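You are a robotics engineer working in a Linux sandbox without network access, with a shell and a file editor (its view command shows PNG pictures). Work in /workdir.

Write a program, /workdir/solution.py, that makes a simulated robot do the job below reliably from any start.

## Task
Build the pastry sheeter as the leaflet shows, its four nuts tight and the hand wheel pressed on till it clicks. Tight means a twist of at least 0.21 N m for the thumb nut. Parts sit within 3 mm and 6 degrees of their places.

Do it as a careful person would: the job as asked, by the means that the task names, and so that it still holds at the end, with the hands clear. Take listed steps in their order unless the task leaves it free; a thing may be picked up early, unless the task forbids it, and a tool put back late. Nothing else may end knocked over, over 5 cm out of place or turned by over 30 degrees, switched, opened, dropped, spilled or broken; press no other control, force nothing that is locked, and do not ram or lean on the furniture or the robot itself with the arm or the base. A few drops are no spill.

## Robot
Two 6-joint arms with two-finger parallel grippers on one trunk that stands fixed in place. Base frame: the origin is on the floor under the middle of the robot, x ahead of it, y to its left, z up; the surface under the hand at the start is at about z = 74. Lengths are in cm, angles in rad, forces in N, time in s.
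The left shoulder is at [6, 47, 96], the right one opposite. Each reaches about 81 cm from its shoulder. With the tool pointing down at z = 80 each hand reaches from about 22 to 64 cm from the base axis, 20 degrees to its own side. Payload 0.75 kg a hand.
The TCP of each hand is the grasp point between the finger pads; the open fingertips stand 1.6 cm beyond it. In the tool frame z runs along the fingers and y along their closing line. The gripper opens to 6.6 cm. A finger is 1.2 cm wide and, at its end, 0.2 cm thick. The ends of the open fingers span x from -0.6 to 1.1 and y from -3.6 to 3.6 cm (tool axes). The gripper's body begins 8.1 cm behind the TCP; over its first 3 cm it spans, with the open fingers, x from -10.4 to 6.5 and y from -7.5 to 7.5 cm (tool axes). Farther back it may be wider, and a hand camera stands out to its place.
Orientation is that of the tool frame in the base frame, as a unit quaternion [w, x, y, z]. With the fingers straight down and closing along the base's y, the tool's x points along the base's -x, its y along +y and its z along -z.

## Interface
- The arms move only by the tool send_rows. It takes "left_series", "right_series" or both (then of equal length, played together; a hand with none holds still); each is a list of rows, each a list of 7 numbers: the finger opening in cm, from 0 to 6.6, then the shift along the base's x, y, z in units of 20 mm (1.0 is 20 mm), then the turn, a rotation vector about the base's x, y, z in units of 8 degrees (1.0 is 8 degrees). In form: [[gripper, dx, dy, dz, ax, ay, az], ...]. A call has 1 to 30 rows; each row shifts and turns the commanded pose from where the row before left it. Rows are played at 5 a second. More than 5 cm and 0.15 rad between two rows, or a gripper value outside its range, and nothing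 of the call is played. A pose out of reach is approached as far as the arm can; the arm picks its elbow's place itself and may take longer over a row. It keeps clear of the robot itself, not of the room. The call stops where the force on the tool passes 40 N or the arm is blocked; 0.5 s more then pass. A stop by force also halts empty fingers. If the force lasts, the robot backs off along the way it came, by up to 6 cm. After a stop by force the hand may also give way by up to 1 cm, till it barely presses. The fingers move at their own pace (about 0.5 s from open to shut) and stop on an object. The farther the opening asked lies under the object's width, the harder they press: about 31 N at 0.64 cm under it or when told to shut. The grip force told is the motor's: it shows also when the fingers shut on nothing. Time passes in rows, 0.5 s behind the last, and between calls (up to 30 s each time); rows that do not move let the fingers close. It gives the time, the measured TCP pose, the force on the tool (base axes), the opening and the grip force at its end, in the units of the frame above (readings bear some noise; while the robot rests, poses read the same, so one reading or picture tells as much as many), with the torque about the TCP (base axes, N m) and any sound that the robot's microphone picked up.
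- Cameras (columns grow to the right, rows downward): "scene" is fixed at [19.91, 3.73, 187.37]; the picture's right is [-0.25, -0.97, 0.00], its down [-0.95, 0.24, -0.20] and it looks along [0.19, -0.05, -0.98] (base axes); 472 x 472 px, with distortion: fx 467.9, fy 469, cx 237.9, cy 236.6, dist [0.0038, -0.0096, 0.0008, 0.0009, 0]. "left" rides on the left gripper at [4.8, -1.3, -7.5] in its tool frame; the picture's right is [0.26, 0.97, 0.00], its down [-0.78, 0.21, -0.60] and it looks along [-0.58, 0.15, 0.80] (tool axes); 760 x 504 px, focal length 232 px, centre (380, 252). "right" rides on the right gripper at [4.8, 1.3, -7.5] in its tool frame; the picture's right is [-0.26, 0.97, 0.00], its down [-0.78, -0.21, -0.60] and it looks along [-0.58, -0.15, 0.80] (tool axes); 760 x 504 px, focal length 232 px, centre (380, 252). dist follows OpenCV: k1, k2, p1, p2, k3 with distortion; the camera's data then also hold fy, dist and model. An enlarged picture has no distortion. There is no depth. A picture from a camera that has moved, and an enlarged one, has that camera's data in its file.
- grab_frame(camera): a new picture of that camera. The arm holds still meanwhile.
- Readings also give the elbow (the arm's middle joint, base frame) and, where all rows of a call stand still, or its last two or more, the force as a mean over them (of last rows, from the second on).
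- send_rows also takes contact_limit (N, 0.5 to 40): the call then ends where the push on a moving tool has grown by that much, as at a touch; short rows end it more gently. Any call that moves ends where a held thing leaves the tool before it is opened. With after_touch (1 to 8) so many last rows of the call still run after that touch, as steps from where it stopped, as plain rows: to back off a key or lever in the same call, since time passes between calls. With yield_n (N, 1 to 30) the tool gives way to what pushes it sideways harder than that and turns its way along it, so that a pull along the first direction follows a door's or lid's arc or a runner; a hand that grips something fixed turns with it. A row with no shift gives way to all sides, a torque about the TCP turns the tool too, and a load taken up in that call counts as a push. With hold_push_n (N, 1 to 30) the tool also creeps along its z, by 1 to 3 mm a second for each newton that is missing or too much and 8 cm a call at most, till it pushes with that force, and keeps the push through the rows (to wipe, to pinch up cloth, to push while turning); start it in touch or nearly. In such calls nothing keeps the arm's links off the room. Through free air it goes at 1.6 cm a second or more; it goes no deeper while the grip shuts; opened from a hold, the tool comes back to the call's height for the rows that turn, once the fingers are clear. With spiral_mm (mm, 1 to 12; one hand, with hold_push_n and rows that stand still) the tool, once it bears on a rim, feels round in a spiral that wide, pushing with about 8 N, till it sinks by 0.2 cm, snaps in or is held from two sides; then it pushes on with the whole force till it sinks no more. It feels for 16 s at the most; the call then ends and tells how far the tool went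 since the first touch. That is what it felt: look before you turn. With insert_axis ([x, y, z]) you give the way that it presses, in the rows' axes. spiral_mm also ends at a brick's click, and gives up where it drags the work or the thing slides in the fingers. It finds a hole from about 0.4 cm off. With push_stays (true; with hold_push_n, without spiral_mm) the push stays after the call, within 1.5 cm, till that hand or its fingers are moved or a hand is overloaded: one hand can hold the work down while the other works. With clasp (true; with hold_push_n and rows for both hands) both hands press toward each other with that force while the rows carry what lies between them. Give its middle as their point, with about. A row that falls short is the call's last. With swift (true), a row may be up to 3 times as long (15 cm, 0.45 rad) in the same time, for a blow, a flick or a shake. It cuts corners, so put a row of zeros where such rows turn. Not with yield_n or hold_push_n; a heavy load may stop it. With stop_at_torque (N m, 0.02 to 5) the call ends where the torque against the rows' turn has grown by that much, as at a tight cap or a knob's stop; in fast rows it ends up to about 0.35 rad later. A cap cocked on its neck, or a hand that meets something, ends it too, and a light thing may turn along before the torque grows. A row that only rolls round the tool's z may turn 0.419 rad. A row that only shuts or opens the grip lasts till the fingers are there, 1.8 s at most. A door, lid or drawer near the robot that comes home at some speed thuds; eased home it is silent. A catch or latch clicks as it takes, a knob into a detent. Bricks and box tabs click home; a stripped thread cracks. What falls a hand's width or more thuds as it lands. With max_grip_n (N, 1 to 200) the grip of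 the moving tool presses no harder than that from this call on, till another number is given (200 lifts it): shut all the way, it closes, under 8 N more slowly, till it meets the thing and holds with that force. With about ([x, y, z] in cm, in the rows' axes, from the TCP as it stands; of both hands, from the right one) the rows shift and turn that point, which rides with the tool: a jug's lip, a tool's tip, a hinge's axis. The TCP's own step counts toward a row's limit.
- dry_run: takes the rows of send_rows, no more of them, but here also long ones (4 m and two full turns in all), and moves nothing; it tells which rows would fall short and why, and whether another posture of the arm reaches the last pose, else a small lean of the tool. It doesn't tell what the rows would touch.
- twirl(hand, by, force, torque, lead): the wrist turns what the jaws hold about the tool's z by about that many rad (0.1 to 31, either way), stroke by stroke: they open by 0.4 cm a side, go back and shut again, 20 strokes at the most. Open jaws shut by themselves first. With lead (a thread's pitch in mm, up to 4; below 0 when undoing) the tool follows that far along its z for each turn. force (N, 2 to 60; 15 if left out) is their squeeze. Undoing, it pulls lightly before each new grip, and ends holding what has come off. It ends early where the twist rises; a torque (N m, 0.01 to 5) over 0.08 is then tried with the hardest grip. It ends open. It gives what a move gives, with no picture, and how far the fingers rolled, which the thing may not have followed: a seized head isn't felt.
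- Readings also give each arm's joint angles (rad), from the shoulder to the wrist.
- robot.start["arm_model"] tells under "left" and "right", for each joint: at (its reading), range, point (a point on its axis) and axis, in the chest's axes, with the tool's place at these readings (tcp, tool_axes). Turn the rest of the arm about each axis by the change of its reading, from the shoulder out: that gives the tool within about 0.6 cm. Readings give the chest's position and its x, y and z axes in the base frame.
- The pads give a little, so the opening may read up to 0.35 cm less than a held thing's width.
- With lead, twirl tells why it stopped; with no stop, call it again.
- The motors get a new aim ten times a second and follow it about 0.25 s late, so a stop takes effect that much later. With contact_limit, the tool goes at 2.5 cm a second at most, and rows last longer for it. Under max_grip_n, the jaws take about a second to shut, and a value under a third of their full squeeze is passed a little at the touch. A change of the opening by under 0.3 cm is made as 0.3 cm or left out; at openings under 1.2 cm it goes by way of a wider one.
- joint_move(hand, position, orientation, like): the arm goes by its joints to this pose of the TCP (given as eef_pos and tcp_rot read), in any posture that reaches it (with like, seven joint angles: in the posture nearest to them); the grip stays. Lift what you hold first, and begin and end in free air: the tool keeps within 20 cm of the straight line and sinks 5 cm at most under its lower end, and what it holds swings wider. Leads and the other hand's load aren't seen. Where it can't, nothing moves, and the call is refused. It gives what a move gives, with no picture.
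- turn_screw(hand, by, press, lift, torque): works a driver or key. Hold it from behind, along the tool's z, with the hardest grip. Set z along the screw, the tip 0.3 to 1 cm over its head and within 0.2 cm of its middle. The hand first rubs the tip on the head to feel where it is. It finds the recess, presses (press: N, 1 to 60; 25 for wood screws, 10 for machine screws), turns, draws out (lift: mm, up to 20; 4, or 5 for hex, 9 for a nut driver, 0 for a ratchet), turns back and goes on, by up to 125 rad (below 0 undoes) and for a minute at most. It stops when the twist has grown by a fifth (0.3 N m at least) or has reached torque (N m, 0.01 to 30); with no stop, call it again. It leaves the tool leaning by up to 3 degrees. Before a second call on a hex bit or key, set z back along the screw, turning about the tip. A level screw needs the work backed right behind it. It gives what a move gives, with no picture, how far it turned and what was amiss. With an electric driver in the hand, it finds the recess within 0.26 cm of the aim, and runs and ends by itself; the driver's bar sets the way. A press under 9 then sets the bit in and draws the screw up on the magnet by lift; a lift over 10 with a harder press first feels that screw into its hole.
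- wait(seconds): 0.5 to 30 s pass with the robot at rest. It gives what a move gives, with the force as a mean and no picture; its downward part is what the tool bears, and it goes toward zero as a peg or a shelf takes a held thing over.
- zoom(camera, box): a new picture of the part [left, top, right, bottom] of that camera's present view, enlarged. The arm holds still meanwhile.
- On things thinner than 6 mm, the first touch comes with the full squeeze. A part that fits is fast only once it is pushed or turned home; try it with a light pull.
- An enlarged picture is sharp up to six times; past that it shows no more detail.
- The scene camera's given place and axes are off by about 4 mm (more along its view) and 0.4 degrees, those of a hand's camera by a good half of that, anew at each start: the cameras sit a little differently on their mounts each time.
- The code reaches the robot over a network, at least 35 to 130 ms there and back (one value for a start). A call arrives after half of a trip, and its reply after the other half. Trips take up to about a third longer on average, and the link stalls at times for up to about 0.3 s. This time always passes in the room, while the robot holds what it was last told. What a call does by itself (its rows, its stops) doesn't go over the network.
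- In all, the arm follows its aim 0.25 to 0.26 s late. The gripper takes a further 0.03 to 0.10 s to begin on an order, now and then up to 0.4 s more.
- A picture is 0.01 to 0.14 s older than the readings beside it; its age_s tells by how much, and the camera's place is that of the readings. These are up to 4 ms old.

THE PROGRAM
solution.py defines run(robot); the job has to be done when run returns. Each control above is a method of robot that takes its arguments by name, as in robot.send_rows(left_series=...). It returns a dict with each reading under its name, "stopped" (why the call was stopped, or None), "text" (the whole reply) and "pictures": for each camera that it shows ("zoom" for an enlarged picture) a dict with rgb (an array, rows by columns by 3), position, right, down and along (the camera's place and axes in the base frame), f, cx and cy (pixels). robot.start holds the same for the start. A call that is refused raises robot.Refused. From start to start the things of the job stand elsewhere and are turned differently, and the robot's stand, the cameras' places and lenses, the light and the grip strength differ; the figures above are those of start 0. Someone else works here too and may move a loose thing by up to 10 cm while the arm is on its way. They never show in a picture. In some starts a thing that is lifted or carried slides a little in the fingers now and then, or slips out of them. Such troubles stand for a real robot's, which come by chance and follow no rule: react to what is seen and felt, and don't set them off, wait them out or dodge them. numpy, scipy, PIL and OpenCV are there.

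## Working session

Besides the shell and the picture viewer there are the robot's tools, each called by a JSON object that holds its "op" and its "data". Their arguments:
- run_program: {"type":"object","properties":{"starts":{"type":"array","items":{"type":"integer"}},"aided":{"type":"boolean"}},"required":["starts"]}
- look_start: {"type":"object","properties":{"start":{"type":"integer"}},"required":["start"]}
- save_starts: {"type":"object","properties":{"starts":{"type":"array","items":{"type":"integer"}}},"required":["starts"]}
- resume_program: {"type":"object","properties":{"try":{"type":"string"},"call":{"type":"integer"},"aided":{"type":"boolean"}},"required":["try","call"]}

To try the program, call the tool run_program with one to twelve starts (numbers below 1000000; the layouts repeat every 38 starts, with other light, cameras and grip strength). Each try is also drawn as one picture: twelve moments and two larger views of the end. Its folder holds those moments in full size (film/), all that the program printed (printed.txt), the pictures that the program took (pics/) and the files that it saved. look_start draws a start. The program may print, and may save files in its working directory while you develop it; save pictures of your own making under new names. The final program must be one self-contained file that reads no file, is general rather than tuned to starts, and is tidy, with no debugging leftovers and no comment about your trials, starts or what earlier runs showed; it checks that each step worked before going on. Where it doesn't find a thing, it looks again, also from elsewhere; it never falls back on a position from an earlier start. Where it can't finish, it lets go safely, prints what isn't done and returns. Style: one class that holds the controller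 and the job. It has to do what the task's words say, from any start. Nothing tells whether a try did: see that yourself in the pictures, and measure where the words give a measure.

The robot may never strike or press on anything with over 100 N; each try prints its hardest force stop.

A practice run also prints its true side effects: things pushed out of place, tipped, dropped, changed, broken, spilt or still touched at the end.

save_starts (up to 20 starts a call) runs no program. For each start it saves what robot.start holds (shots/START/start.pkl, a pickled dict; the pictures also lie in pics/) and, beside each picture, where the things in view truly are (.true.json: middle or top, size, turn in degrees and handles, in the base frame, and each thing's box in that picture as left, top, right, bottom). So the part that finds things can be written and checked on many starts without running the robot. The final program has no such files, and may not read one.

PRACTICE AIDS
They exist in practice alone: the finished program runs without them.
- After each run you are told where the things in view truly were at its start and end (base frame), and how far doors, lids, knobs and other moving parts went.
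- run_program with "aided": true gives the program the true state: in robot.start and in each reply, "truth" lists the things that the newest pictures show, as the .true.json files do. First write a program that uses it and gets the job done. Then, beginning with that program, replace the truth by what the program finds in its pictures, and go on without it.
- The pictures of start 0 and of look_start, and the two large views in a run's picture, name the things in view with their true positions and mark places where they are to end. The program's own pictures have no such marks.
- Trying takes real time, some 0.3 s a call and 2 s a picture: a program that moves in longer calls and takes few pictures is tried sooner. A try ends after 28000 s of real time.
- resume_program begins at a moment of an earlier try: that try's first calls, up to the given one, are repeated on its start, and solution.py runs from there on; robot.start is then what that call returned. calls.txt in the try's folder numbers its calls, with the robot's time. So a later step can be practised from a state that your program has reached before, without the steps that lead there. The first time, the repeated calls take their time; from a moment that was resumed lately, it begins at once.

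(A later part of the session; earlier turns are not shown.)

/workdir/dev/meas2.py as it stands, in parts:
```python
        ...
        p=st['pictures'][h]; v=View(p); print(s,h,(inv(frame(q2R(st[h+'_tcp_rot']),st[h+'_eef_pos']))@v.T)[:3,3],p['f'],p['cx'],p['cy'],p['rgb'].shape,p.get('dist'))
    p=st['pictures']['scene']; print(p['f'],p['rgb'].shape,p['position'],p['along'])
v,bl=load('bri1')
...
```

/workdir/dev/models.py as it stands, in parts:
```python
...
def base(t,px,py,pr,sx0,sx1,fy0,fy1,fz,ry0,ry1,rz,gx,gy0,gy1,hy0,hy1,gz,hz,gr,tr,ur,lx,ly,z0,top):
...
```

View /workdir/pics/m.png

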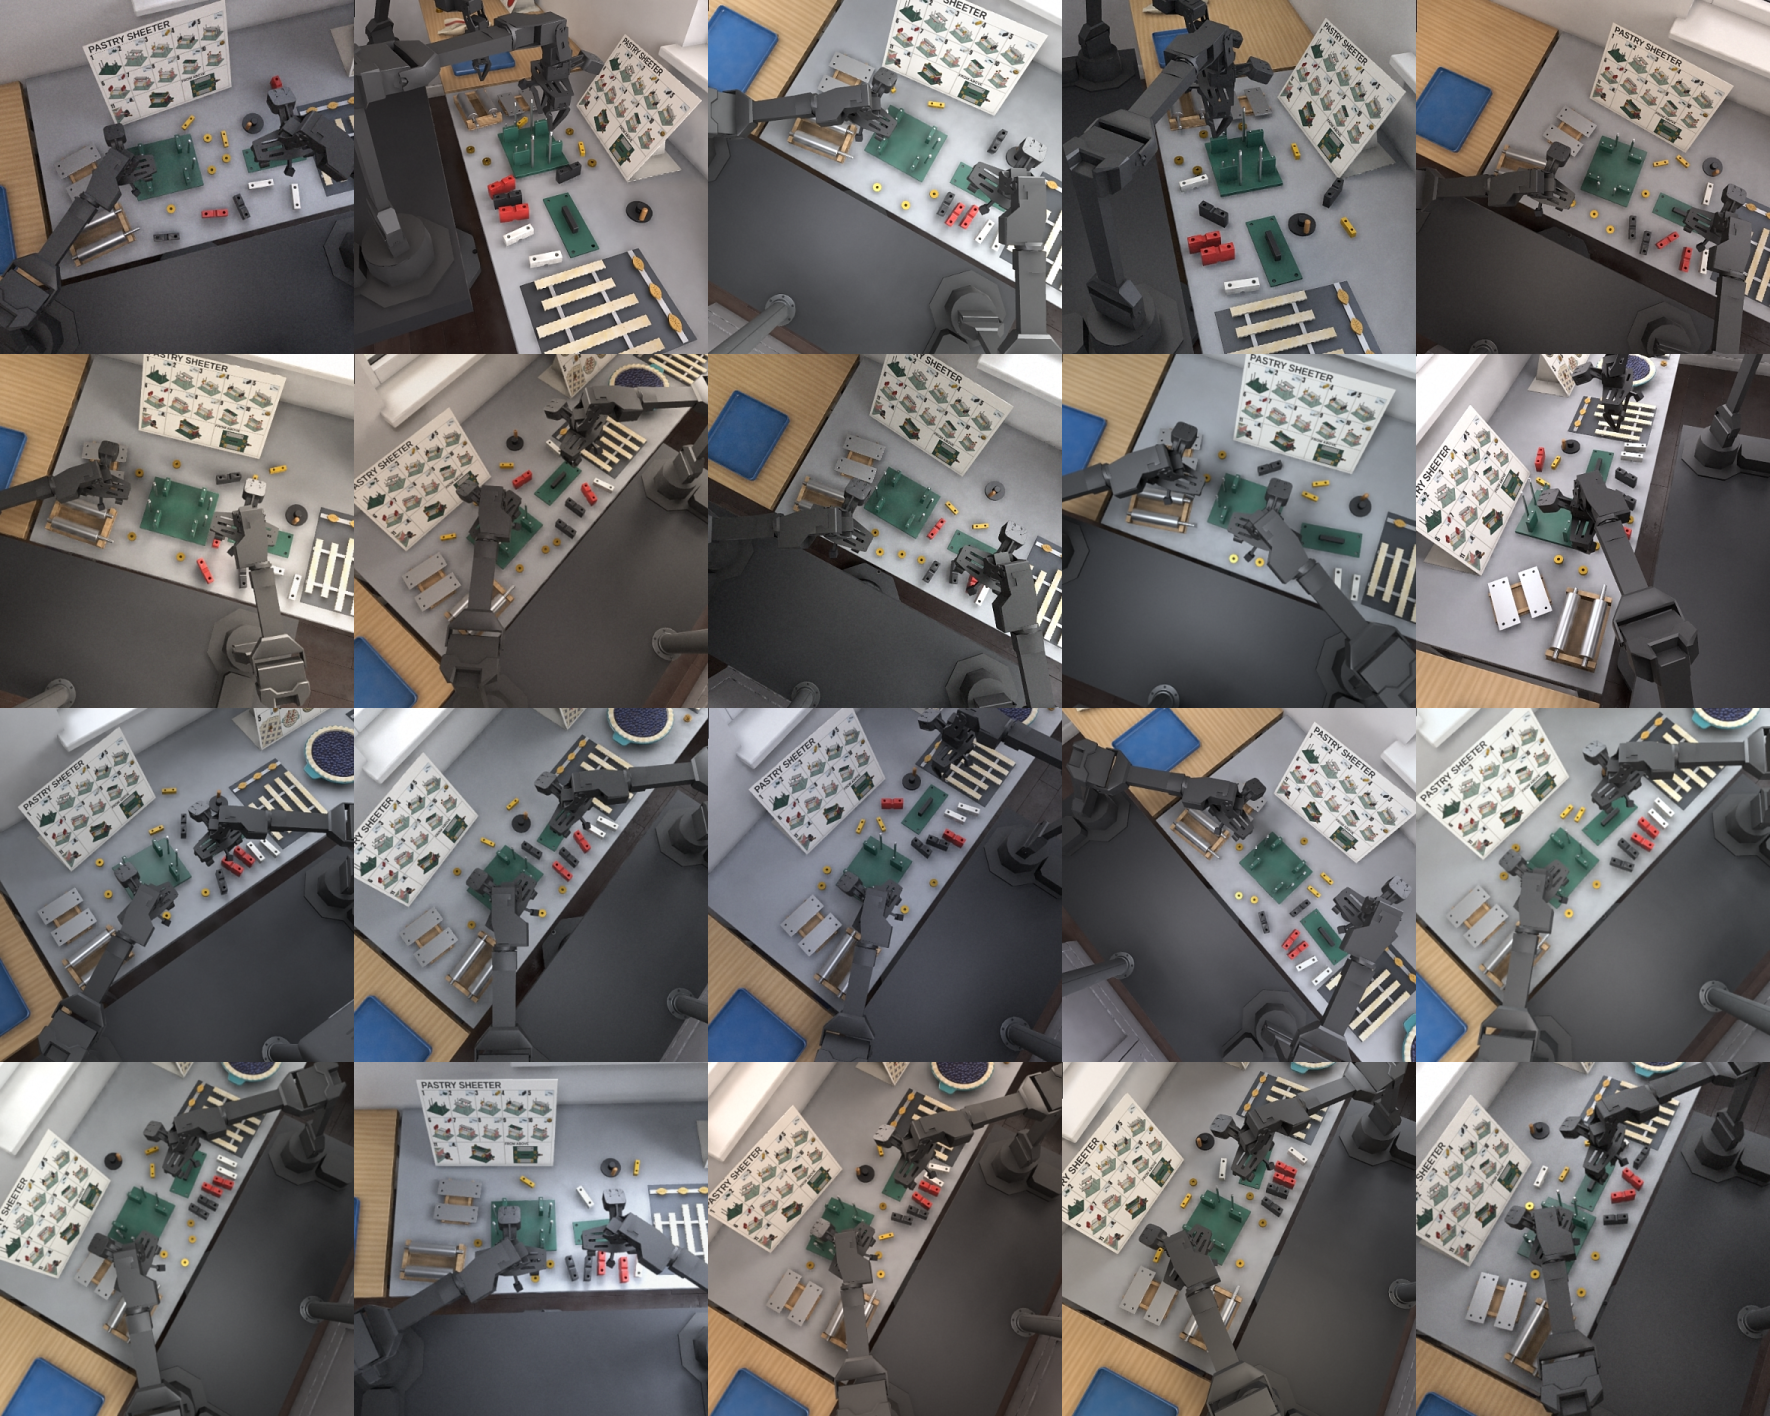

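```bash
mkdir -p /workdir/src && cd /workdir/src && cat > a_geometry.py <<'E'
"""Builds the pastry sheeter with both arms.

Every part is an edge model that is fitted to the pictures.  The arms calibrate
themselves on the sheeter's base, and each grasp, hand-over and insertion is
chosen for reach and clearance.  Lengths are in cm, poses are 4 x 4 matrices.
"""
from functools import lru_cache
from itertools import product
from types import SimpleNamespace as Record

import cv2
import numpy as np
from scipy.optimize import least_squares
from scipy.spatial import ConvexHull
from scipy.spatial.transform import Rotation

TABLE = 74.0
WORK_AREA = ((17.0, 79.0), (-68.0, 48.0))
UP = np.array([0.0, 0.0, 1.0])
inverse = np.linalg.inv
length = np.linalg.norm


# ---------------------------------------------------------------- poses

def frame(rotation=np.eye(3), position=(0, 0, 0)):
    pose = np.eye(4)
    pose[:3, :3], pose[:3, 3] = rotation, position
    return pose


def shift(x, y, z):
    return frame(position=(x, y, z))


def spin(axis, angle):
    """Turn about axis 0, 1 or 2 by one angle or an array of them, in rad."""
    pose = np.tile(np.eye(4), np.shape(angle) + (1, 1))
    i, j = (axis + 1) % 3, (axis + 2) % 3
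    pose[..., i, i] = pose[..., j, j] = np.cos(angle)
    pose[..., j, i], pose[..., i, j] = np.sin(angle), -np.sin(angle)
    return pose


def turn(axis, degrees):
    return spin(axis, np.radians(degrees))


def lifted(pose, height, way=UP):
    """The pose moved along a direction by one distance or an array of them."""
    moved = pose + np.zeros(np.shape(height) + (1, 1))
    moved[..., :3, 3] += np.multiply.outer(height, way)
    return moved


def carry(pose, points):
    return points @ np.swapaxes(pose[..., :3, :3], -1, -2) + pose[..., None, :3, 3]


def to_vector(pose):
    return np.r_[Rotation.from_matrix(pose[:3, :3]).as_rotvec(), pose[:3, 3]]


def to_pose(vector):
    return frame(Rotation.from_rotvec(vector[:3]).as_matrix(), vector[3:])


def apart(a, b):
    """Distance and angle (degrees) between two poses."""
    step = to_vector(inverse(a) @ b)
    return length(step[3:]), np.degrees(length(step[:3]))


def upright(pose, height):
    """The level pose with the same heading, at the given height."""
    return shift(*pose[:2, 3], height) @ spin(2, np.arctan2(pose[1, 0], pose[0, 0]))


# ---------------------------------------------------------------- the arms

SHOULDER = {"left": np.array([6.0, 47.0, 96.0]), "right": np.array([6.0, -47.0, 96.0])}
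JOINT_SIGNS = {"left": np.array([-1, 1, 1, -1, 1, -1]), "right": np.ones(6)}
UPPER_ARM, FOREARM, HAND_LENGTH = (5.955, 0.0, 30.0), 30.0, 19.98
JOINT_LIMITS = np.array([[-2.0, -1.2, 0.5, -2.6, 0.3, -2.95], [2.0, 1.2, 2.9, 2.6, 2.1, 2.95]])
JOINT_LEVERS = np.array([50.0, 50.0, 35.0, 20.0, 20.0, 8.0])
FULL_STRETCH = 59.2
FINGERS_DOWN = turn(1, 180)
PAD = np.array([0.25, 0.0, 0.9])
WIDEST = 6.6


def arm_frames(side, joints):
    """Poses of the elbow, the wrist and the tool."""
    q = np.moveaxis(joints, -1, 0)
    elbow = shift(*SHOULDER[side]) @ spin(2, q[0]) @ spin(1, q[1]) @ shift(*UPPER_ARM)
    wrist = elbow @ spin(1, q[2]) @ shift(0, 0, FOREARM) @ spin(2, q[3]) @ spin(1, q[4])
    return elbow, wrist, wrist @ spin(2, q[5]) @ shift(0, 0, HAND_LENGTH)


def tool_at(side, joints):
    return arm_frames(side, joints)[2]


def joints_for(side, tool, limit=FULL_STRETCH + 0.4):
    """Joint angles for tool poses, and the stretch from shoulder to wrist that they ask for."""
    x, y, z = np.moveaxis(tool[..., :3, 3] - HAND_LENGTH * tool[..., :3, 2] - SHOULDER[side], -1, 0)
    upper, crook = length(UPPER_ARM), np.arctan2(UPPER_ARM[0], UPPER_ARM[2])
    waist, stretch = np.arctan2(y, x), np.sqrt(x * x + y * y + z * z)
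    bend = np.arccos((np.clip(stretch, 5, limit) ** 2 - upper ** 2 - FOREARM ** 2) / (2 * upper * FOREARM))
    pitch = np.arctan2(np.hypot(x, y), z) - np.arctan2(FOREARM * np.sin(bend), upper + FOREARM * np.cos(bend))
    rest = spin(1, -pitch - bend) @ spin(2, -waist) @ tool
    joints = (waist, pitch - crook, bend + crook, np.arctan2(rest[..., 1, 2], rest[..., 0, 2]),
              np.arccos(np.clip(rest[..., 2, 2], -1, 1)), np.arctan2(rest[..., 2, 1], -rest[..., 2, 0]))
    return np.stack(joints, -1), stretch


def joint_play(side, joints, load):
    """Middle and half width of the band in which a joint's command may lie without moving it."""
    places = [pose[:3, 3] - SHOULDER[side] for pose in arm_frames(side, joints)]
    elbow, wrist, tool = (p[0] * np.cos(joints[0]) + p[1] * np.sin(joints[0]) for p in places)
    on_shoulder = 0.30 * elbow + 0.25 * wrist + (0.09 + 0.5 * load) * tool
    on_elbow = 0.14 * (wrist - elbow) + (0.05 + 0.5 * load) * (tool - elbow)
    middle = np.array([0, -on_shoulder, -on_elbow, 0, 0, 0])
    half = np.array([2.8, 8 + 0.5 * abs(on_shoulder), 4.5 + 0.6 * abs(on_elbow), 3.5, 4.5, 2.5])
    return middle / 1000, half / 1000


# ---------------------------------------------------------------- shapes

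def sketch(**fields):
    """A shape: visible edges (points, tangents, radii, weights) and convex solids (planes, corners, dots)."""
    empty = dict(points=(0, 3), tangents=(0, 3), radii=(0,), weights=(0,),
                 planes=(0, 10, 4), bounds=(0, 4), corners=(0, 3), dots=(0, 3))
    return Record(**{name: np.asarray(fields.get(name, np.zeros(size)), float) for name, size in empty.items()})


def join(*shapes):
    return Record(**{name: np.concatenate([vars(s)[name] for s in shapes]) for name in vars(sketch())})


def moved(shape, pose):
    rotation = pose[:3, :3].T
    normals = shape.planes[..., :3] @ rotation
    offsets = shape.planes[..., 3:] - normals @ pose[:3, 3:]
    return sketch(points=carry(pose, shape.points), tangents=shape.tangents @ rotation, radii=shape.radii,
                  weights=shape.weights, planes=np.concatenate([normals, offsets], -1),
                  bounds=np.c_[carry(pose, shape.bounds[:, :3]), shape.bounds[:, 3]],
                  corners=carry(pose, shape.corners), dots=carry(pose, shape.dots))


def line(a, b, radius=0.0, weight=1.0):
    """A straight edge; with a radius, one outline of the cylinder round it."""
    a, b = np.asarray(a, float), np.asarray(b, float)
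    size = length(b - a)
    count = int(size / (0.2 + size / 100)) + 1
    return sketch(points=a + np.outer((np.arange(count) + 0.5) / count, b - a), radii=[radius] * count,
                  tangents=[(b - a) / size] * count, weights=[weight] * count)


def ring(centre, axis, radius, arc=(0, 360), weight=1.0):
    count = int(max(18, radius * 30) * (arc[1] - arc[0]) / 360)
    turns = turn(axis, arc[0] + (np.arange(count) + 0.5) / count * (arc[1] - arc[0]))
    return sketch(points=centre + radius * turns[:, :3, (axis + 1) % 3], tangents=turns[:, :3, (axis + 2) % 3],
                  radii=[0] * count, weights=[weight] * count)


def solid(first, second):
    """The convex body between two polygons with the same number of corners."""
    corners = np.r_[first, second].astype(float)
    planes = ConvexHull(corners).equations
    planes = planes[np.unique(planes.round(4) + 0.0, axis=0, return_index=True)[1]]
    ends = zip(np.r_[first, first, second], np.r_[second, np.roll(first, 1, 0), np.roll(second, 1, 0)])
    dots = np.concatenate([np.linspace(a, b, int(length(b - a) / 0.9) + 2) for a, b in ends])
    middle = corners.mean(0)
    return sketch(planes=[planes[np.arange(10) % len(planes)]], corners=corners, dots=np.unique(dots, axis=0),
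                  bounds=[np.r_[middle, length(corners - middle, axis=1).max()]])


def rectangle(xs, ys, z):
    return np.array([(xs[0], ys[0], z), (xs[1], ys[0], z), (xs[1], ys[1], z), (xs[0], ys[1], z)])


def slab(xs, ys, zs):
    return solid(rectangle(xs, ys, zs[0]), rectangle(xs, ys, zs[1]))


def box(xs, ys, zs):
    low, high = rectangle(xs, ys, zs[0]), rectangle(xs, ys, zs[1])
    ends = zip(np.r_[low, low, high], np.r_[high, np.roll(low, 1, 0), np.roll(high, 1, 0)])
    return join(solid(low, high), *(line(a, b) for a, b in ends))


def rod(centre, axis, radius, span, rims=(None, None), weight=1.0):
    """A cylinder; rims gives the radii of the rings seen at its ends (0: none, None: its own)."""
    ends = [np.array(centre, float) + along * np.eye(3)[axis] for along in span]
    octagon = radius * turn(axis, np.arange(8) * 45)[:, :3, (axis + 1) % 3]
    rings = [ring(end, axis, rim or radius, weight=weight) for end, rim in zip(ends, rims) if rim != 0]
    outlines = [line(*ends, sign * radius, weight) for sign in (1, -1)]
    return join(solid(ends[0] + octagon, ends[1] + octagon), *rings, *outlines)


def drilled(size, holes, radius):
    x, y, z = size
    return join(box((-x / 2, x / 2), (-y / 2, y / 2), (0, z)),
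                *(ring((*hole, level), 2, radius) for hole in holes for level in (0, z)))


def bearing_block(height, grooves):
    shape = drilled((8.0, 2.0, height), [(2.8, 0), (-2.8, 0)], 0.48)
    for level in grooves:
        cut = (np.abs(shape.points[:, 0]) < 0.65) & (np.abs(shape.points[:, 2] - level) < 0.1)
        shape.weights[cut] = 0
        arc = (90, 270) if level else (-90, 90)
        shape = join(shape, *(ring((0, y, level), 1, 0.625, arc, 2) for y in (1, -1)),
                     *(line((x, -1, level), (x, 1, level)) for x in (0.625, -0.625)))
    return shape


def roller(stub):
    extension = [rod((0, 0, 0), 0, 0.6, (9.8, stub), (0, None), 4)] if stub > 9.8 else []
    return join(rod((0, 0, 0), 0, 2.0, (-7.5, 7.5)), rod((0, 0, 0), 0, 0.6, (-9.8, -7.5), (None, 0), 2),
                rod((0, 0, 0), 0, 0.6, (7.5, 9.8), (0, 0 if extension else None), 2), *extension)


@lru_cache
def gripper(opening):
    half = opening / 2
    pieces = [slab((-2.8, 2.5), (-7.6, 7.6), (-10.3, -7.4)), slab((4.0, 6.4), (-2.4, 2.4), (-9.2, -6.9)),
              slab((-7.5, 2.0), (-2.0, 2.0), (-14.0, -11.0)), slab((-3.5, 3.5), (-3.5, 3.5), (-23.0, -14.0)),
              solid(*(np.array([(-10.5, y, -9.4), (-6.0, y, -11.0), (-7.5, y, -14.0), (-11.4, y, -12.3)])
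                      for y in (-2.3, 2.3)))]
    for sign in (1, -1):
        root = sign * (half + 0.35), sign * (half + 2.75)
        tip = rectangle((-0.4, 0.9), (sign * half, sign * (half + 0.22)), 1.6)
        pieces += [solid(tip, rectangle((-2.4, 2.6), root, -4.0)), slab((-2.8, 2.8), root, (-7.4, -4.0))]
    return join(*pieces)


def depth_outside(points, planes):
    """How far each point lies outside the nearest of the solids."""
    flat = planes.transpose(1, 0, 2).reshape(-1, 4).astype(np.float32)
    heights = flat[:, :3] @ points.T.astype(np.float32) + flat[:, 3:]
    return heights.reshape(10, len(planes), -1).max(0).min(0)


def clearance(shape, poses, world, care=3.0):
    """The gap between the shape at each pose and the world's solids or the table, at most care."""
    dots = carry(poses, shape.dots)
    gaps = np.minimum(dots[..., 2] - TABLE, care)
    low, high = dots.min((0, 1)) - care, dots.max((0, 1)) + care
    middles, radii = world.bounds[:, :3], world.bounds[:, 3]
    near = length(middles - np.clip(middles, low, high), axis=1) < radii
    if near.any():
        inside = dots[..., 2] < world.corners[:, 2].max() + care
        gaps[inside] = np.minimum(gaps[inside], depth_outside(dots[inside], world.planes[near]))
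    gaps = gaps.min(1)
    corners = world.corners[((world.corners > low) & (world.corners < high)).all(1)]
    if len(corners):
        local = carry(inverse(poses), corners).reshape(-1, 3)
        gaps = np.minimum(gaps, depth_outside(local, shape.planes).reshape(len(poses), -1).min(1))
    return gaps
E
cat > b_sheeter.py <<'E'


# ---------------------------------------------------------------- the sheeter

PLATE, POST_TOP, SUPPORT_TOP = 1.3, 14.25, 6.9
POSTS = list(product((8.8, -8.8), (2.8, -2.8)))


def sheeter_base():
    """The base; its feed side, with the long pegs, is towards -y and its hand wheel towards +x."""
    pieces = [box((-10.95, 10.95), (-8.95, 8.95), (0, PLATE))]
    for x, y in POSTS:
        pieces += [rod((x, y, 0), 2, 0.395, (PLATE, POST_TOP - 0.1), (0, 0)), ring((x, y, POST_TOP), 2, 0.29)]
    for x, (y, top) in product((6.0, -6.0), ((-5.5, 8.7), (5.5, 7.3))):
        pieces.append(box((x - 0.67, x + 0.67), (y - 2.47, y + 2.47), (PLATE, SUPPORT_TOP - 0.03)))
        for peg in (y - 1.5, y + 1.5):
            pieces += [rod((x, peg, 0), 2, 0.29, (SUPPORT_TOP, top - 0.1), (0, 0), 2),
                       ring((x, peg, top), 2, 0.22, weight=2)]
    return join(*pieces)


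def grasps(points, width, yaws=(0, 180), leans=range(-50, 51, 10), heft=0.1):
    """Tool poses in a part's frame that put the pads on the points, leaning about the closing line."""
    return [Record(pose=shift(*point) @ turn(2, yaw) @ turn(1, lean) @ FINGERS_DOWN @ shift(*-PAD), width=width,
                   cost=(lean / 30) ** 2 + heft * point[0] ** 2)
            for point, yaw, lean in product(points, yaws, leans)]


def kind(name, shape, colour, face, holds, count=2, alike=turn(2, [0, 180]), rest=0.0, stand=None, mass=0.0):
    """A kind of part.  face: height of the outline seen from above; alike: turns that leave it the same."""
    return Record(name=name, shape=shape, colour=colour, face=face, grasps=holds, count=count, alike=alike,
                  rest=rest, stand=stand, mass=mass)


def block_kind(colour, height, grooves):
    points = [(x, 0, height - 1.0) for x in (-2.8, -1.5, 0, 1.5, 2.8)]
    return kind(colour + " block", bearing_block(height, grooves), colour, height, grasps(points, 2.0))


def roller_kind(name, stub):
    cradle = join(*(slab((x - 0.7, x + 0.7), (-3.8, 3.8), (-3.0, 0.8)) for x in (8.4, -8.4)))
    ends = (0,) if stub > 9.8 else (0, 180)
    alike = np.array([turn(2, end) @ turn(0, roll) for end in ends for roll in range(0, 360, 10)])
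    holds = grasps([(x, 0, 0) for x in (-3, -1.5, 0, 1.5, 3)], 4.0, heft=0.4)
    return kind(name, roller(stub), "steel", 0.0, holds, 1, alike, 3.0, cradle, 0.3)


BASE = kind("base", sheeter_base(), "green", PLATE, [], 1, turn(2, [0]))
BRIDGE = kind("bridge plate", join(drilled((20.0, 8.0, 0.6), POSTS, 0.48), box((-3.9, 3.9), (-0.75, 0.75), (0.6, 3.0))),
              "green", 0.6, grasps([(x, 0, 1.8) for x in (-2.4, -1.2, 0, 1.2, 2.4)], 1.5, heft=0.4), 1, mass=0.2)
BED = kind("dough bed", drilled((14.8, 5.8, 0.5), list(product((6, -6), (1.5, -1.5))), 0.38), "steel", 0.5,
           grasps([(x, 0, z) for x in (-3, -1.5, 0, 1.5, 3) for z in (0.3, 0.6)], 5.8, heft=0.3), rest=1.15, mass=0.1,
           stand=join(slab((-4.8, 4.8), (-4.5, 4.5), (-1.15, -0.7)),
                      *(slab((x - 0.7, x + 0.7), (-4.5, 4.5), (-1.15, 0)) for x in (4, -4))))
LONG_ROLLER, SHORT_ROLLER = roller_kind("long-axle roller", 12.8), roller_kind("short-axle roller", 9.8)
WHEEL = kind("hand wheel", join(rod((0, 0, 0), 2, 3.5, (0, 0.7)), rod((0, 0, 0), 2, 1.16, (0.7, 2.7)),
                                rod((2.65, 0, 0), 2, 0.66, (0.7, 5.0), weight=2)), "black", 0.7,
             grasps([(0, 0, 1.9)], 2.3, range(0, 360, 15), range(-60, 61, 10)), 1, turn(2, [0]), mass=0.1)
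BLACK, RED, WHITE = block_kind("black", 4.2, [4.2]), block_kind("red", 4.4, [0, 4.4]), block_kind("white", 2.4, [0])
GUIDE = kind("dough guide", drilled((5.4, 1.4, 1.8), [(1.5, 0), (-1.5, 0)], 0.38), "yellow", 1.8,
             grasps([(x, 0, 1.15) for x in (-1.5, 0, 1.5)], 1.4) + grasps([(0, 0, 1.15)], 5.4, (90, 270)))
NUT = kind("thumb nut", join(rod((0, 0, 0), 2, 1.37, (0, 1.5)), ring((0, 0, 1.5), 2, 0.49, weight=2)), "yellow", 1.5,
           grasps([(0, 0, 1.15)], 2.75, (0,)), 4, turn(2, np.arange(0, 360, 15)))
KINDS = (BASE, BRIDGE, BED, LONG_ROLLER, SHORT_ROLLER, WHEEL, RED, BLACK, WHITE, GUIDE, NUT)


def seat(part, pose, entry, fall=0.0, way=UP, free=None):
    """A part's place on the base.  It meets its pins entry before it and may be let go up to fall before it."""
    return Record(kind=part, pose=pose, entry=entry, fall=fall, way=np.array(way, float),
                  poses=pose @ (part.alike if free is None else free))


def block_seats(part, level):
    return [seat(part, shift(x, 0, level) @ turn(2, 90), POST_TOP - level, min(4.0, POST_TOP - level - 1.2))
            for x in (8.8, -8.8)]


SEATS = [seat(BED, shift(0, 5.5, SUPPORT_TOP), 0.4), seat(BED, shift(0, -5.5, SUPPORT_TOP), 1.8, 0.6),
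         *(seat(GUIDE, shift(x, -5.5, 7.4) @ turn(2, 90), 1.3, 0.3) for x in (6, -6)),
         *block_seats(BLACK, PLATE), seat(LONG_ROLLER, shift(0, 0, PLATE + 4.2), 4.0, 2.5),
         *block_seats(RED, PLATE + 4.2), seat(SHORT_ROLLER, shift(0, 0, PLATE + 8.6), 2.0, 1.0),
         *block_seats(WHITE, PLATE + 8.6), seat(BRIDGE, shift(0, 0, PLATE + 11.0), POST_TOP - PLATE - 11.0, 0.3),
         *(seat(NUT, shift(x, y, PLATE + 11.6), POST_TOP - PLATE - 11.6) for x, y in POSTS),
         seat(WHEEL, shift(10.6, 0, PLATE + 4.2) @ turn(1, 90), 2.2, way=(1, 0, 0),
              free=turn(2, np.arange(0, 360, 15)))]
E
cat > c_vision.py <<'E'


# ---------------------------------------------------------------- pictures

def camera_pose(picture):
    u, _, v = np.linalg.svd(np.c_[picture["right"], picture["down"], picture["along"]])
    return frame(u @ v, picture["position"])


def make_view(rgb, focal, centre, pose, blockers):
    """A picture ready for measuring; blockers is a shape that hides whatever lies behind it."""
    image = cv2.GaussianBlur(rgb.astype(np.float32), (0, 0), 0.9)
    grain = length(image[::3, 2:] - image[::3, :-2], axis=2)
    return Record(rgb=rgb, image=image, focal=focal, centre=np.array(centre) - 0.5, pose=pose, blockers=blockers,
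                  size=np.array(rgb.shape[1::-1]), noise=max(0.25, np.median(grain[grain > 0])), fields={})


def pixels(view, points):
    """Where points, given in the camera's axes, appear."""
    return points[..., :2] / np.maximum(points[..., 2:], 0.1) * view.focal + view.centre


def sample(image, places):
    return cv2.remap(image, places.astype(np.float32), None, cv2.INTER_LINEAR, borderMode=cv2.BORDER_REPLICATE)


def hidden(points, shape):
    """Which points lie behind the shape's solids; both are in the camera's axes."""
    rays = points / length(points, axis=1, keepdims=True)
    middles, radii = shape.bounds[:, :3], shape.bounds[:, 3]
    point, body = np.nonzero((middles ** 2).sum(1) - np.maximum(rays @ middles.T, 0) ** 2 < radii ** 2)
    planes = shape.planes[body]
    slope = np.einsum("ijk,ik->ij", planes[..., :3], points[point]) + 1e-9
    crossing = -(planes[..., 3] + 0.02) / slope
    enters, leaves = np.where(slope < 0, crossing, 0).max(1), np.where(slope > 0, crossing, 1).min(1)
    behind = np.zeros(len(points), bool)
    behind[point[np.maximum(enters, 0) < np.minimum(leaves, 1)]] = True
    return behind


def visible_edges(view, shape, pose):
    """The edge points of a shape that the view shows, with their pixels and their normals there."""
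    to_camera = inverse(view.pose)
    local = moved(shape, to_camera @ pose)
    sideways = np.cross(local.tangents, -local.points)
    distance = length(sideways, axis=1, keepdims=True) + 1e-9
    sideways /= distance
    radii = local.radii[:, None]
    sine = np.minimum(np.abs(radii) / distance, 1)
    points = (local.points + radii * sideways * np.sqrt(1 - sine ** 2)
              + np.abs(radii) * sine * np.cross(sideways, local.tangents))
    places, depth = pixels(view, points), np.maximum(points[:, 2:], 0.1)
    along = local.tangents[:, :2] - points[:, :2] * local.tangents[:, 2:] / depth
    foreshortening = length(along, axis=1)
    shown = np.flatnonzero((depth[:, 0] > 2) & (foreshortening > 0.15) & (local.weights > 0)
                           & (places > 3).all(1) & (places < view.size - 4).all(1))
    shown = shown[~hidden(points[shown], join(local, moved(view.blockers, to_camera)))]
    along = along[shown] / foreshortening[shown, None]
    return Record(points=points[shown], places=places[shown], along=along, normals=along[:, ::-1] * (-1, 1),
                  weights=local.weights[shown], span=0.12 * view.focal * foreshortening[shown] / depth[shown, 0])


def edge_peaks(view, edges, reach):
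    """Offsets and strengths of the picture's edges across each edge point."""
    steps = np.arange(-reach - 2, reach + 3)
    width = np.linspace(-1, 1, 5)[:, None] * (edges.along * np.clip(edges.span, 0.7, 4)[:, None])[:, None]
    grid = (edges.places[:, None] + steps[:, None] * edges.normals[:, None])[:, :, None] + width[:, None]
    profile = sample(view.image, grid.reshape(len(grid), -1, 2)).reshape(len(grid), -1, 5, 3).mean(2)
    slope = length(profile[:, 2:] - profile[:, :-2], axis=2)
    before, here, after = slope[:, :-2], slope[:, 1:-1], slope[:, 2:]
    peak = (here > before) & (here >= after)
    offsets = steps[2:-2] + np.where(peak, 0.5 * (before - after) / np.minimum(before - 2 * here + after, -1e-6), 0)
    strength = np.where(peak, np.maximum(here - 1.2 * view.noise, 0), 0)
    return offsets, strength / (strength + 4 * view.noise + 3)


def doubt(turns, shifts, axes=np.eye(4)):
    """Weight matrix of a pose known to so many degrees and cm about and along the given axes."""
    both = np.kron(np.eye(2), axes[:3, :3])
    return both @ np.diag(np.r_[np.radians(turns) * np.ones(3), shifts * np.ones(3)] ** -2.0) @ both.T


def nudged(pose, step):
    """The pose turned about its own origin and shifted, in the room's axes."""
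    return frame(to_pose(step)[:3, :3] @ pose[:3, :3], pose[:3, 3] + step[3:])


def step_between(a, b):
    return np.r_[to_vector(b @ inverse(a))[:3], b[:3, 3] - a[:3, 3]]


def fit(view, shape, pose, prior, reaches=(10, 5, 3), expected=None):
    """Draw a shape onto the picture's edges.  The score is the share of its edges that were found."""
    expected = pose if expected is None else expected
    for reach in reaches:
        edges = visible_edges(view, shape, pose)
        if len(edges.points) < 15:
            return Record(pose=expected, score=0.0, seen=0, weight=prior)
        offsets, strengths = edge_peaks(view, edges, reach)
        x, depth = edges.points, edges.points[:, 2:]
        pull = view.focal / depth * np.c_[edges.normals, -(edges.normals * x[:, :2]).sum(1, keepdims=True) / depth]
        pull = pull @ view.pose[:3, :3].T
        jacobian = np.c_[np.cross(carry(view.pose, x) - pose[:3, 3], pull), pull]
        back, step = step_between(pose, expected), np.zeros(6)
        for spread in np.geomspace(reach / 2, max(0.8, reach / 6), 6):
            belief = strengths * np.exp(-0.5 * ((offsets - (jacobian @ step)[:, None]) / spread) ** 2)
            total = belief.sum(1)
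            weighted = jacobian.T * (0.25 * edges.weights * total / (total + 0.15) / spread ** 2)
            weight = weighted @ jacobian + prior
            step = np.linalg.solve(weight, weighted @ ((belief * offsets).sum(1) / (total + 1e-9)) + prior @ back)
        pose = nudged(pose, step)
    found = (strengths * np.exp(-0.5 * ((offsets - (jacobian @ step)[:, None]) / 1.2) ** 2)).max(1)
    return Record(pose=pose, score=np.average(found, weights=edges.weights), seen=len(found), weight=weight)


def edge_directions(image, noise):
    """Strength (0 to 1) and direction of the edge at each pixel."""
    gx, gy = cv2.Sobel(image, -1, 1, 0, scale=0.25), cv2.Sobel(image, -1, 0, 1, scale=0.25)
    doubled = (gx * gx - gy * gy).sum(2), 2 * (gx * gy).sum(2)
    strength = np.maximum(np.sqrt(np.hypot(*doubled)) - noise, 0)
    return strength / (strength + 4 * noise + 6), 0.5 * np.arctan2(doubled[1], doubled[0])


def edge_field(view, slack):
    """For each of eight directions, how strong an edge lies within slack pixels."""
    if slack not in view.fields:
        image = cv2.GaussianBlur(view.image, (0, 0), 0.5 + slack / 5) * (1 + slack / 8)
        strength, angle = edge_directions(image, view.noise)
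        disc = cv2.getStructuringElement(cv2.MORPH_ELLIPSE, (2 * slack + 1,) * 2)
        layers = (cv2.dilate(strength * np.cos(angle - k * np.pi / 8) ** 8, disc) for k in range(8))
        view.fields[slack] = np.stack([cv2.GaussianBlur(layer, (0, 0), 0.3 + slack / 2) for layer in layers])
    return view.fields[slack]


def locate(view, shape, poses, span, prior, plane=np.eye(3)[:2], tries=4):
    """Fit a shape that lies near one of the poses, shifted by up to span within the plane."""
    scale = view.focal / length(view.pose[:3, 3] - poses[0][:3, 3])
    pitch = max(0.15, 3 / scale, span / 20)
    slack = int(np.clip(round(0.6 * pitch * scale), 1, 8))
    field, ticks = edge_field(view, slack), np.arange(-int(span / pitch), int(span / pitch) + 1) * pitch
    shifts = np.stack(np.meshgrid(ticks, ticks), -1).reshape(-1, 2) @ plane
    guesses = []
    for pose in poses:
        edges = visible_edges(view, shape, pose)
        if len(edges.points) < 15:
            continue
        some = np.linspace(0, len(edges.points) - 1, min(len(edges.points), 240)).astype(int)
        direction = np.rint(np.arctan2(*edges.normals[some].T[::-1]) / np.pi * 8).astype(int) % 8
        places = np.rint(pixels(view, edges.points[some] + (shifts @ view.pose[:3, :3])[:, None])).astype(int)
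        places = np.clip(places, 0, view.size - 1)
        scores = field[direction, places[..., 1], places[..., 0]].mean(1).reshape(len(ticks), -1)
        tops = np.flatnonzero(scores >= cv2.dilate(scores, np.ones((3, 3))))
        guesses += [(scores.flat[k], shift(*shifts[k]) @ pose) for k in tops]
    guesses.sort(key=lambda guess: -guess[0])
    reaches = (5 * slack + 6, 3 * slack + 4, 7, 4, 3)
    fits = [fit(view, shape, pose, prior, reaches) for _, pose in guesses[:tries]]
    return max(fits, key=lambda found: found.score, default=Record(pose=poses[0], score=0.0, seen=0, weight=prior))
E
cat > d_motion.py <<'E'


class Sheeter:
    """The controller of both arms and the job that they do."""

    def __init__(self, robot):
        self.robot, self.reading = robot, robot.start
        self.hands = [self.new_hand(side) for side in SHOULDER]
        self.base, self.parts, self.stands, self.bare = None, [], [], None
        self.scene_error = np.eye(4)

    def new_hand(self, side):
        hand = Record(side=side, offsets=np.zeros(6), skew=np.eye(4), aim=None, opening=WIDEST,
                      trim=np.zeros((2, 6)), part=None, grasp=None)
        hand.mount = inverse(tool_at(side, self.joints(hand))) @ camera_pose(self.reading["pictures"][side])
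        return hand

    # ------------------------------------------------------------ moving

    def joints(self, hand):
        """The joint angles, made finer by the other readings."""
        side, reading = hand.side, self.reading
        rough = np.delete(reading[side + "_joint angles"], 2) * JOINT_SIGNS[side]
        trials = rough + 1e-5 * np.eye(7, 6, -1)
        elbow, _, tool = arm_frames(side, trials)
        rotation = Rotation.from_quat(np.roll(reading[side + "_tcp_rot"], -1)).as_matrix()
        misfit = np.c_[(tool[:, :3, 3] - reading[side + "_eef_pos"]) / 0.012,
                       (elbow[:, :3, 3] - reading[side + "_elbow"]) / 0.015,
                       (tool[:, :3, :3] - rotation).reshape(7, 9) / 0.0012, (trials - rough) / 0.0008]
        return rough - np.linalg.lstsq((misfit[1:] - misfit[0]).T / 1e-5, misfit[0], rcond=None)[0]

    def tool(self, hand):
        """Where the tool truly is."""
        return tool_at(hand.side, self.joints(hand) + hand.offsets)

    def posture(self, hand, tool, limit=FULL_STRETCH + 0.4):
        return joints_for(hand.side, tool, limit)[0] - hand.offsets

    def width(self, hand):
        return self.reading[hand.side + "_grip_width"]

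    def send(self, hand, aims, **options):
        """Command the joint angles, one row each.  A stop raises RuntimeError."""
        for first in range(0, len(aims), 30):
            batch = np.array([hand.aim, *aims[first:first + 30]])
            tools = tool_at(hand.side, batch)
            steps = [step_between(a, b) for a, b in zip(tools, tools[1:])]
            rows = [np.r_[hand.opening, step[3:] / 2, np.degrees(step[:3]) / 8].tolist() for step in steps]
            self.reading = self.robot.send_rows(**{hand.side + "_series": rows}, **options)
            hand.aim = batch[-1]
            if self.reading["stopped"]:
                hand.aim = self.joints(hand)
                raise RuntimeError(self.reading["stopped"])

    def set_jaws(self, hand, opening):
        if opening != hand.opening:
            hand.opening = float(min(opening, WIDEST))
            self.send(hand, [hand.aim] * 2)

    def follow(self, hand, postures, pace=4.0, learn=False, **options):
        """Go through the postures at pace cm a row, leading each joint's command by its friction."""
        here = self.joints(hand)
        lead, aims, sense = hand.aim - here, [hand.aim], np.zeros(6)
        for goal in postures:
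            moving = np.abs(goal - here) * JOINT_LEVERS > 0.012
            sense = np.where(moving, np.sign(goal - here), sense)
            middle, half = joint_play(hand.side, goal, hand.part.kind.mass if hand.part else 0.0)
            lead = np.where(moving, middle + sense * half + np.where(sense > 0, *hand.trim), lead)
            fine = np.linspace(aims[-1], goal + lead, 41)
            tools = tool_at(hand.side, fine)
            change = np.abs(fine[1] - fine[0])
            effort = np.maximum.reduce([
                length(np.diff(tools[:, :3, 3], axis=0), axis=1) / pace,
                length(np.diff(tools[:, :3, :3], axis=0), axis=(1, 2)) / np.sqrt(2) / min(0.14, pace / 8),
                change[1:3].max() / np.interp(fine[1:, 2], (0.6, 1.0, 1.4), (0.02, 0.05, 0.15)),
                np.full(40, change.max() / 0.2 + 1e-9)])
            spent = np.r_[0, np.cumsum(effort)]
            shares = np.interp(np.linspace(0, spent[-1], int(spent[-1]) + 2)[1:], spent, np.linspace(0, 1, 41))
            aims += list(fine[0] + np.outer(shares, fine[-1] - fine[0]))
            here = goal
        self.send(hand, aims[1:] + [aims[-1]], **options)
        if learn:
            error = here - self.joints(hand)
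            hand.trim = np.clip(hand.trim + 0.8 * error * [sense > 0, sense < 0], -0.02, 0.02)

    def slide(self, hand, goal, pace=1.0, learn=False, **options):
        """Move the tool in a straight line."""
        start = self.tool(hand)
        step = step_between(start, goal)
        count = int(max(length(step[3:]) / pace, length(step[:3]) / 0.1)) + 1
        tools = np.array([nudged(start, step * k / count) for k in range(1, count + 1)])
        self.follow(hand, self.posture(hand, tools), pace * 2.5, learn, **options)

    def settle(self, hand, goal, tolerance=0.05, pace=0.8):
        """Slide to a pose in free air and correct until the readings agree."""
        for _ in range(5):
            distance, angle = apart(self.tool(hand), goal)
            if distance < tolerance and angle < 6 * tolerance:
                break
            self.slide(hand, goal, pace, learn=True)

    def world(self, hand=None, skip=None):
        """All that stands in the way of a hand."""
        things = [(part.kind.shape, part.pose) for part in self.parts if part is not skip and not self.holder(part)]
        things += self.stands + ([] if self.base is None else [(BASE.shape, self.base)])
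        things += [(self.hand_shape(other), self.tool(other)) for other in self.hands if hand and other is not hand]
        return join(sketch(), *(moved(*thing) for thing in things))

    def holder(self, part):
        return next((hand for hand in self.hands if hand.part is part), None)

    def hand_shape(self, hand):
        shape = gripper(round(max(hand.opening, self.width(hand)), 1))
        return join(shape, moved(hand.part.kind.shape, inverse(hand.grasp.pose))) if hand.part else shape

    def travel(self, hand, goal, margin=2.0):
        """Go to a tool pose by the lowest way that keeps clear of everything."""
        start, shape, world = self.tool(hand), self.hand_shape(hand), self.world(hand)
        ends = [self.joints(hand), self.posture(hand, goal)]
        wanted = 0.9 * clearance(shape, np.array([start, goal]), world, margin).min()
        best = None
        for level in (0, 84, 88, 92, 96, 100, 105, 112):
            over = [self.posture(hand, lifted(tool, level - tool[2, 3]), 57.5) if level > tool[2, 3] else end
                    for tool, end in zip((start, goal), ends)]
            route = [ends[0], *over, ends[1]]
            path = np.concatenate([np.linspace(a, b, int((np.abs(b - a) * JOINT_LEVERS).sum() / 2.5) + 2)
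                                   for a, b in zip(route, route[1:])])
            tools = tool_at(hand.side, path + hand.offsets)
            gap = min(clearance(shape, tools[k:k + 6], world, margin).min() for k in range(0, len(tools), 6))
            if best is None or gap > best[0] + 0.05:
                best = gap, route
            if gap >= wanted:
                break
        route = best[1]
        self.follow(hand, [b for a, b in zip(route, route[1:]) if b is not a], 3.5 if hand.part else 4.5)

    def parking(self, hand):
        inward = -np.sign(SHOULDER[hand.side][1])
        return shift(*SHOULDER[hand.side]) @ turn(2, 80 * inward) @ shift(24, 0, 5) @ FINGERS_DOWN

    def park(self, hand):
        """Fold the arm over the robot's own platform, out of the way and out of the picture."""
        if apart(self.tool(hand), self.parking(hand))[0] > 6:
            self.travel(hand, self.parking(hand), 3.0)

    def wake(self):
        """Make the commanded poses known, then park both arms."""
        for hand in self.hands:
            tool = self.tool(hand)
            tool[2, 3] = max(tool[2, 3], 103.0)
            hand.aim = self.posture(hand, tool, 55.0)
            tool = tool_at(hand.side, hand.aim)
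            quaternion = np.roll(Rotation.from_matrix(tool[:3, :3]).as_quat(), 1)
            self.reading = self.robot.joint_move(hand=hand.side, position=tool[:3, 3].tolist(),
                                                 orientation=quaternion.tolist())
        for hand in self.hands:
            self.park(hand)

    # ------------------------------------------------------------ looking

    def zoom(self, camera, centre, half):
        """An enlarged picture round a pixel; half is half its height, and it is kept inside the picture."""
        size = np.array(self.robot.start["pictures"][camera]["rgb"].shape[1::-1])
        half = size / size[1] * min(half, size[1] / 2)
        centre = np.clip(centre, half, size - half)
        box_corners = np.rint(np.r_[centre - half, centre + half]).astype(int).tolist()
        return self.robot.zoom(camera=camera, box=box_corners)["pictures"]["zoom"]

    def lens(self, camera):
        picture = self.robot.start["pictures"][camera]
        return Record(focal=picture["f"], centre=np.array([picture["cx"], picture["cy"]]),
                      size=np.array(picture["rgb"].shape[1::-1]))

    def scene_view(self):
        """The work area as one picture, put together from enlarged pieces."""
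        lens, pose = self.lens("scene"), camera_pose(self.robot.start["pictures"]["scene"])
        grid = np.array(list(product(*(np.linspace(*span, 30) for span in WORK_AREA), (TABLE,))))
        places = pixels(lens, carry(inverse(pose), grid))
        places = places[((places > 0) & (places < lens.size)).all(1)]
        canvas = np.zeros((*3 * lens.size[::-1], 3), np.uint8)
        third = lens.size[1] / 3
        for cell in np.unique(places // third, axis=0):
            piece = self.zoom("scene", (cell + 0.5) * third, third / 2 + 4)
            scale = 3 * lens.focal / piece["f"]
            offset = 3 * lens.centre - 0.5 - scale * (np.array([piece["cx"], piece["cy"]]) - 0.5)
            cv2.warpAffine(piece["rgb"], np.c_[scale * np.eye(2), offset], canvas.shape[1::-1], canvas,
                           cv2.INTER_LINEAR, cv2.BORDER_TRANSPARENT)
        return make_view(canvas, 3 * lens.focal, 3 * lens.centre, self.scene_error @ pose, sketch())

    def hand_view(self, hand, points=None, margin=1.5):
        """A picture from a hand's camera, enlarged to the points if any are given."""
        lens = self.lens(hand.side)
        centre, half = lens.centre, lens.size[1]
        if points is not None:
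            local = carry(inverse(self.tool(hand) @ hand.mount @ hand.skew), points)
            pad = margin * lens.focal / np.maximum(local[:, 2:], 3)
            low, high = (np.clip(pixels(lens, local) + sign * pad, 0, lens.size) for sign in (-1, 1))
            centre = (low.min(0) + high.max(0)) / 2
            half = max(90, *((high.max(0) - low.min(0)) / 2 * lens.size[1] / lens.size))
        picture = self.zoom(hand.side, centre, half)
        joints = joints_for(hand.side, camera_pose(picture) @ inverse(hand.mount), 60.5)[0]
        tool = tool_at(hand.side, joints + hand.offsets)
        view = make_view(picture["rgb"], picture["f"], (picture["cx"], picture["cy"]),
                         tool @ hand.mount @ hand.skew, sketch())
        view.hand, view.joints, view.tool = hand, joints, tool
        return view

    def aimed_at(self, view, part=None):
        """The view with everything but the given part, or the base, standing in the way."""
        things = [(other.kind.shape, other.pose) for other in self.parts if other is not part and not self.holder(other)]
        if part is not None:
            things.append((BASE.shape, self.base))
        for hand in self.hands:
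            fingers = gripper(round(self.width(hand), 1))
            if hand is view.hand:
                fingers = sketch(planes=fingers.planes[-4:] - (0, 0, 0, 0.15), bounds=fingers.bounds[-4:])
            things.append((fingers, self.tool(hand)))
            if hand.part and hand.part is not part:
                things.append((hand.part.kind.shape, self.tool(hand) @ inverse(hand.grasp.pose)))
        bodies = join(*(moved(*thing) for thing in things))
        view.blockers = sketch(planes=bodies.planes, bounds=bodies.bounds)
        return view
E
cd /workdir && cat > mk.sh <<'E'
#!/bin/sh
cat /workdir/src/[a-z]_*.py > /workdir/dev/job.py
E
chmod +x mk.sh && ./mk.sh && cat > solution.py <<'E'
import sys,pickle; sys.path.insert(0,'/workdir/dev')
from job import *
def run(robot):
    s=Sheeter(robot); s.wake(); v=s.scene_view()
    pickle.dump((v.rgb,v.focal,v.centre+.5,v.pose),open('scene.pkl','wb')); cv2.imwrite('scene.png',v.rgb[:,:,::-1])
E
python3 -c "
import sys,time; sys.path.insert(0,'dev'); t=time.time()
from job import *
print(time.time()-t,[(k.name,len(k.shape.points),len(k.shape.dots),len(k.grasps)) for k in KINDS], len(gripper(2.).dots))
q=np.array([.3,.2,1.2,.1,1.3,.5]); print(joints_for('left',tool_at('left',q)))
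print(joint_play('right',np.array([0,.45,.9,0,1.7,0]),0),joint_play('right',np.array([0,-.1,1.7,0,1.5,0]),0))
"
```

```text
1.3531231880187988 [('base', 1832, 1080, 0), ('bridge plate', 664, 180, 110), ('dough bed', 420, 96, 220), ('long-axle roller', 314, 264, 110), ('short-axle roller', 286, 224, 110), ('hand wheel', 380, 128, 312), ('red block', 380, 64, 110), ('black block', 338, 64, 110), ('white block', 310, 56, 110), ('dough guide', 224, 44, 88), ('thumb nut', 114, 40, 11)] 590
(array([0.3, 0.2, 1.2, 0.1, 1.3, 0.5]), np.float64(53.110484355483926))
(array([ 0.        , -0.02189997, -0.005653  ,  0.        ,  0.        ,
        0.        ]), array([0.0028    , 0.01894999, 0.0078918 , 0.0035    , 0.0045    ,
       0.0025    ])) (array([ 0.        , -0.01214578, -0.00573911,  0.        ,  0.        ,
        0.        ]), array([0.0028    , 0.01407289, 0.00794347, 0.0035    , 0.0045    ,
       0.0025    ]))
```

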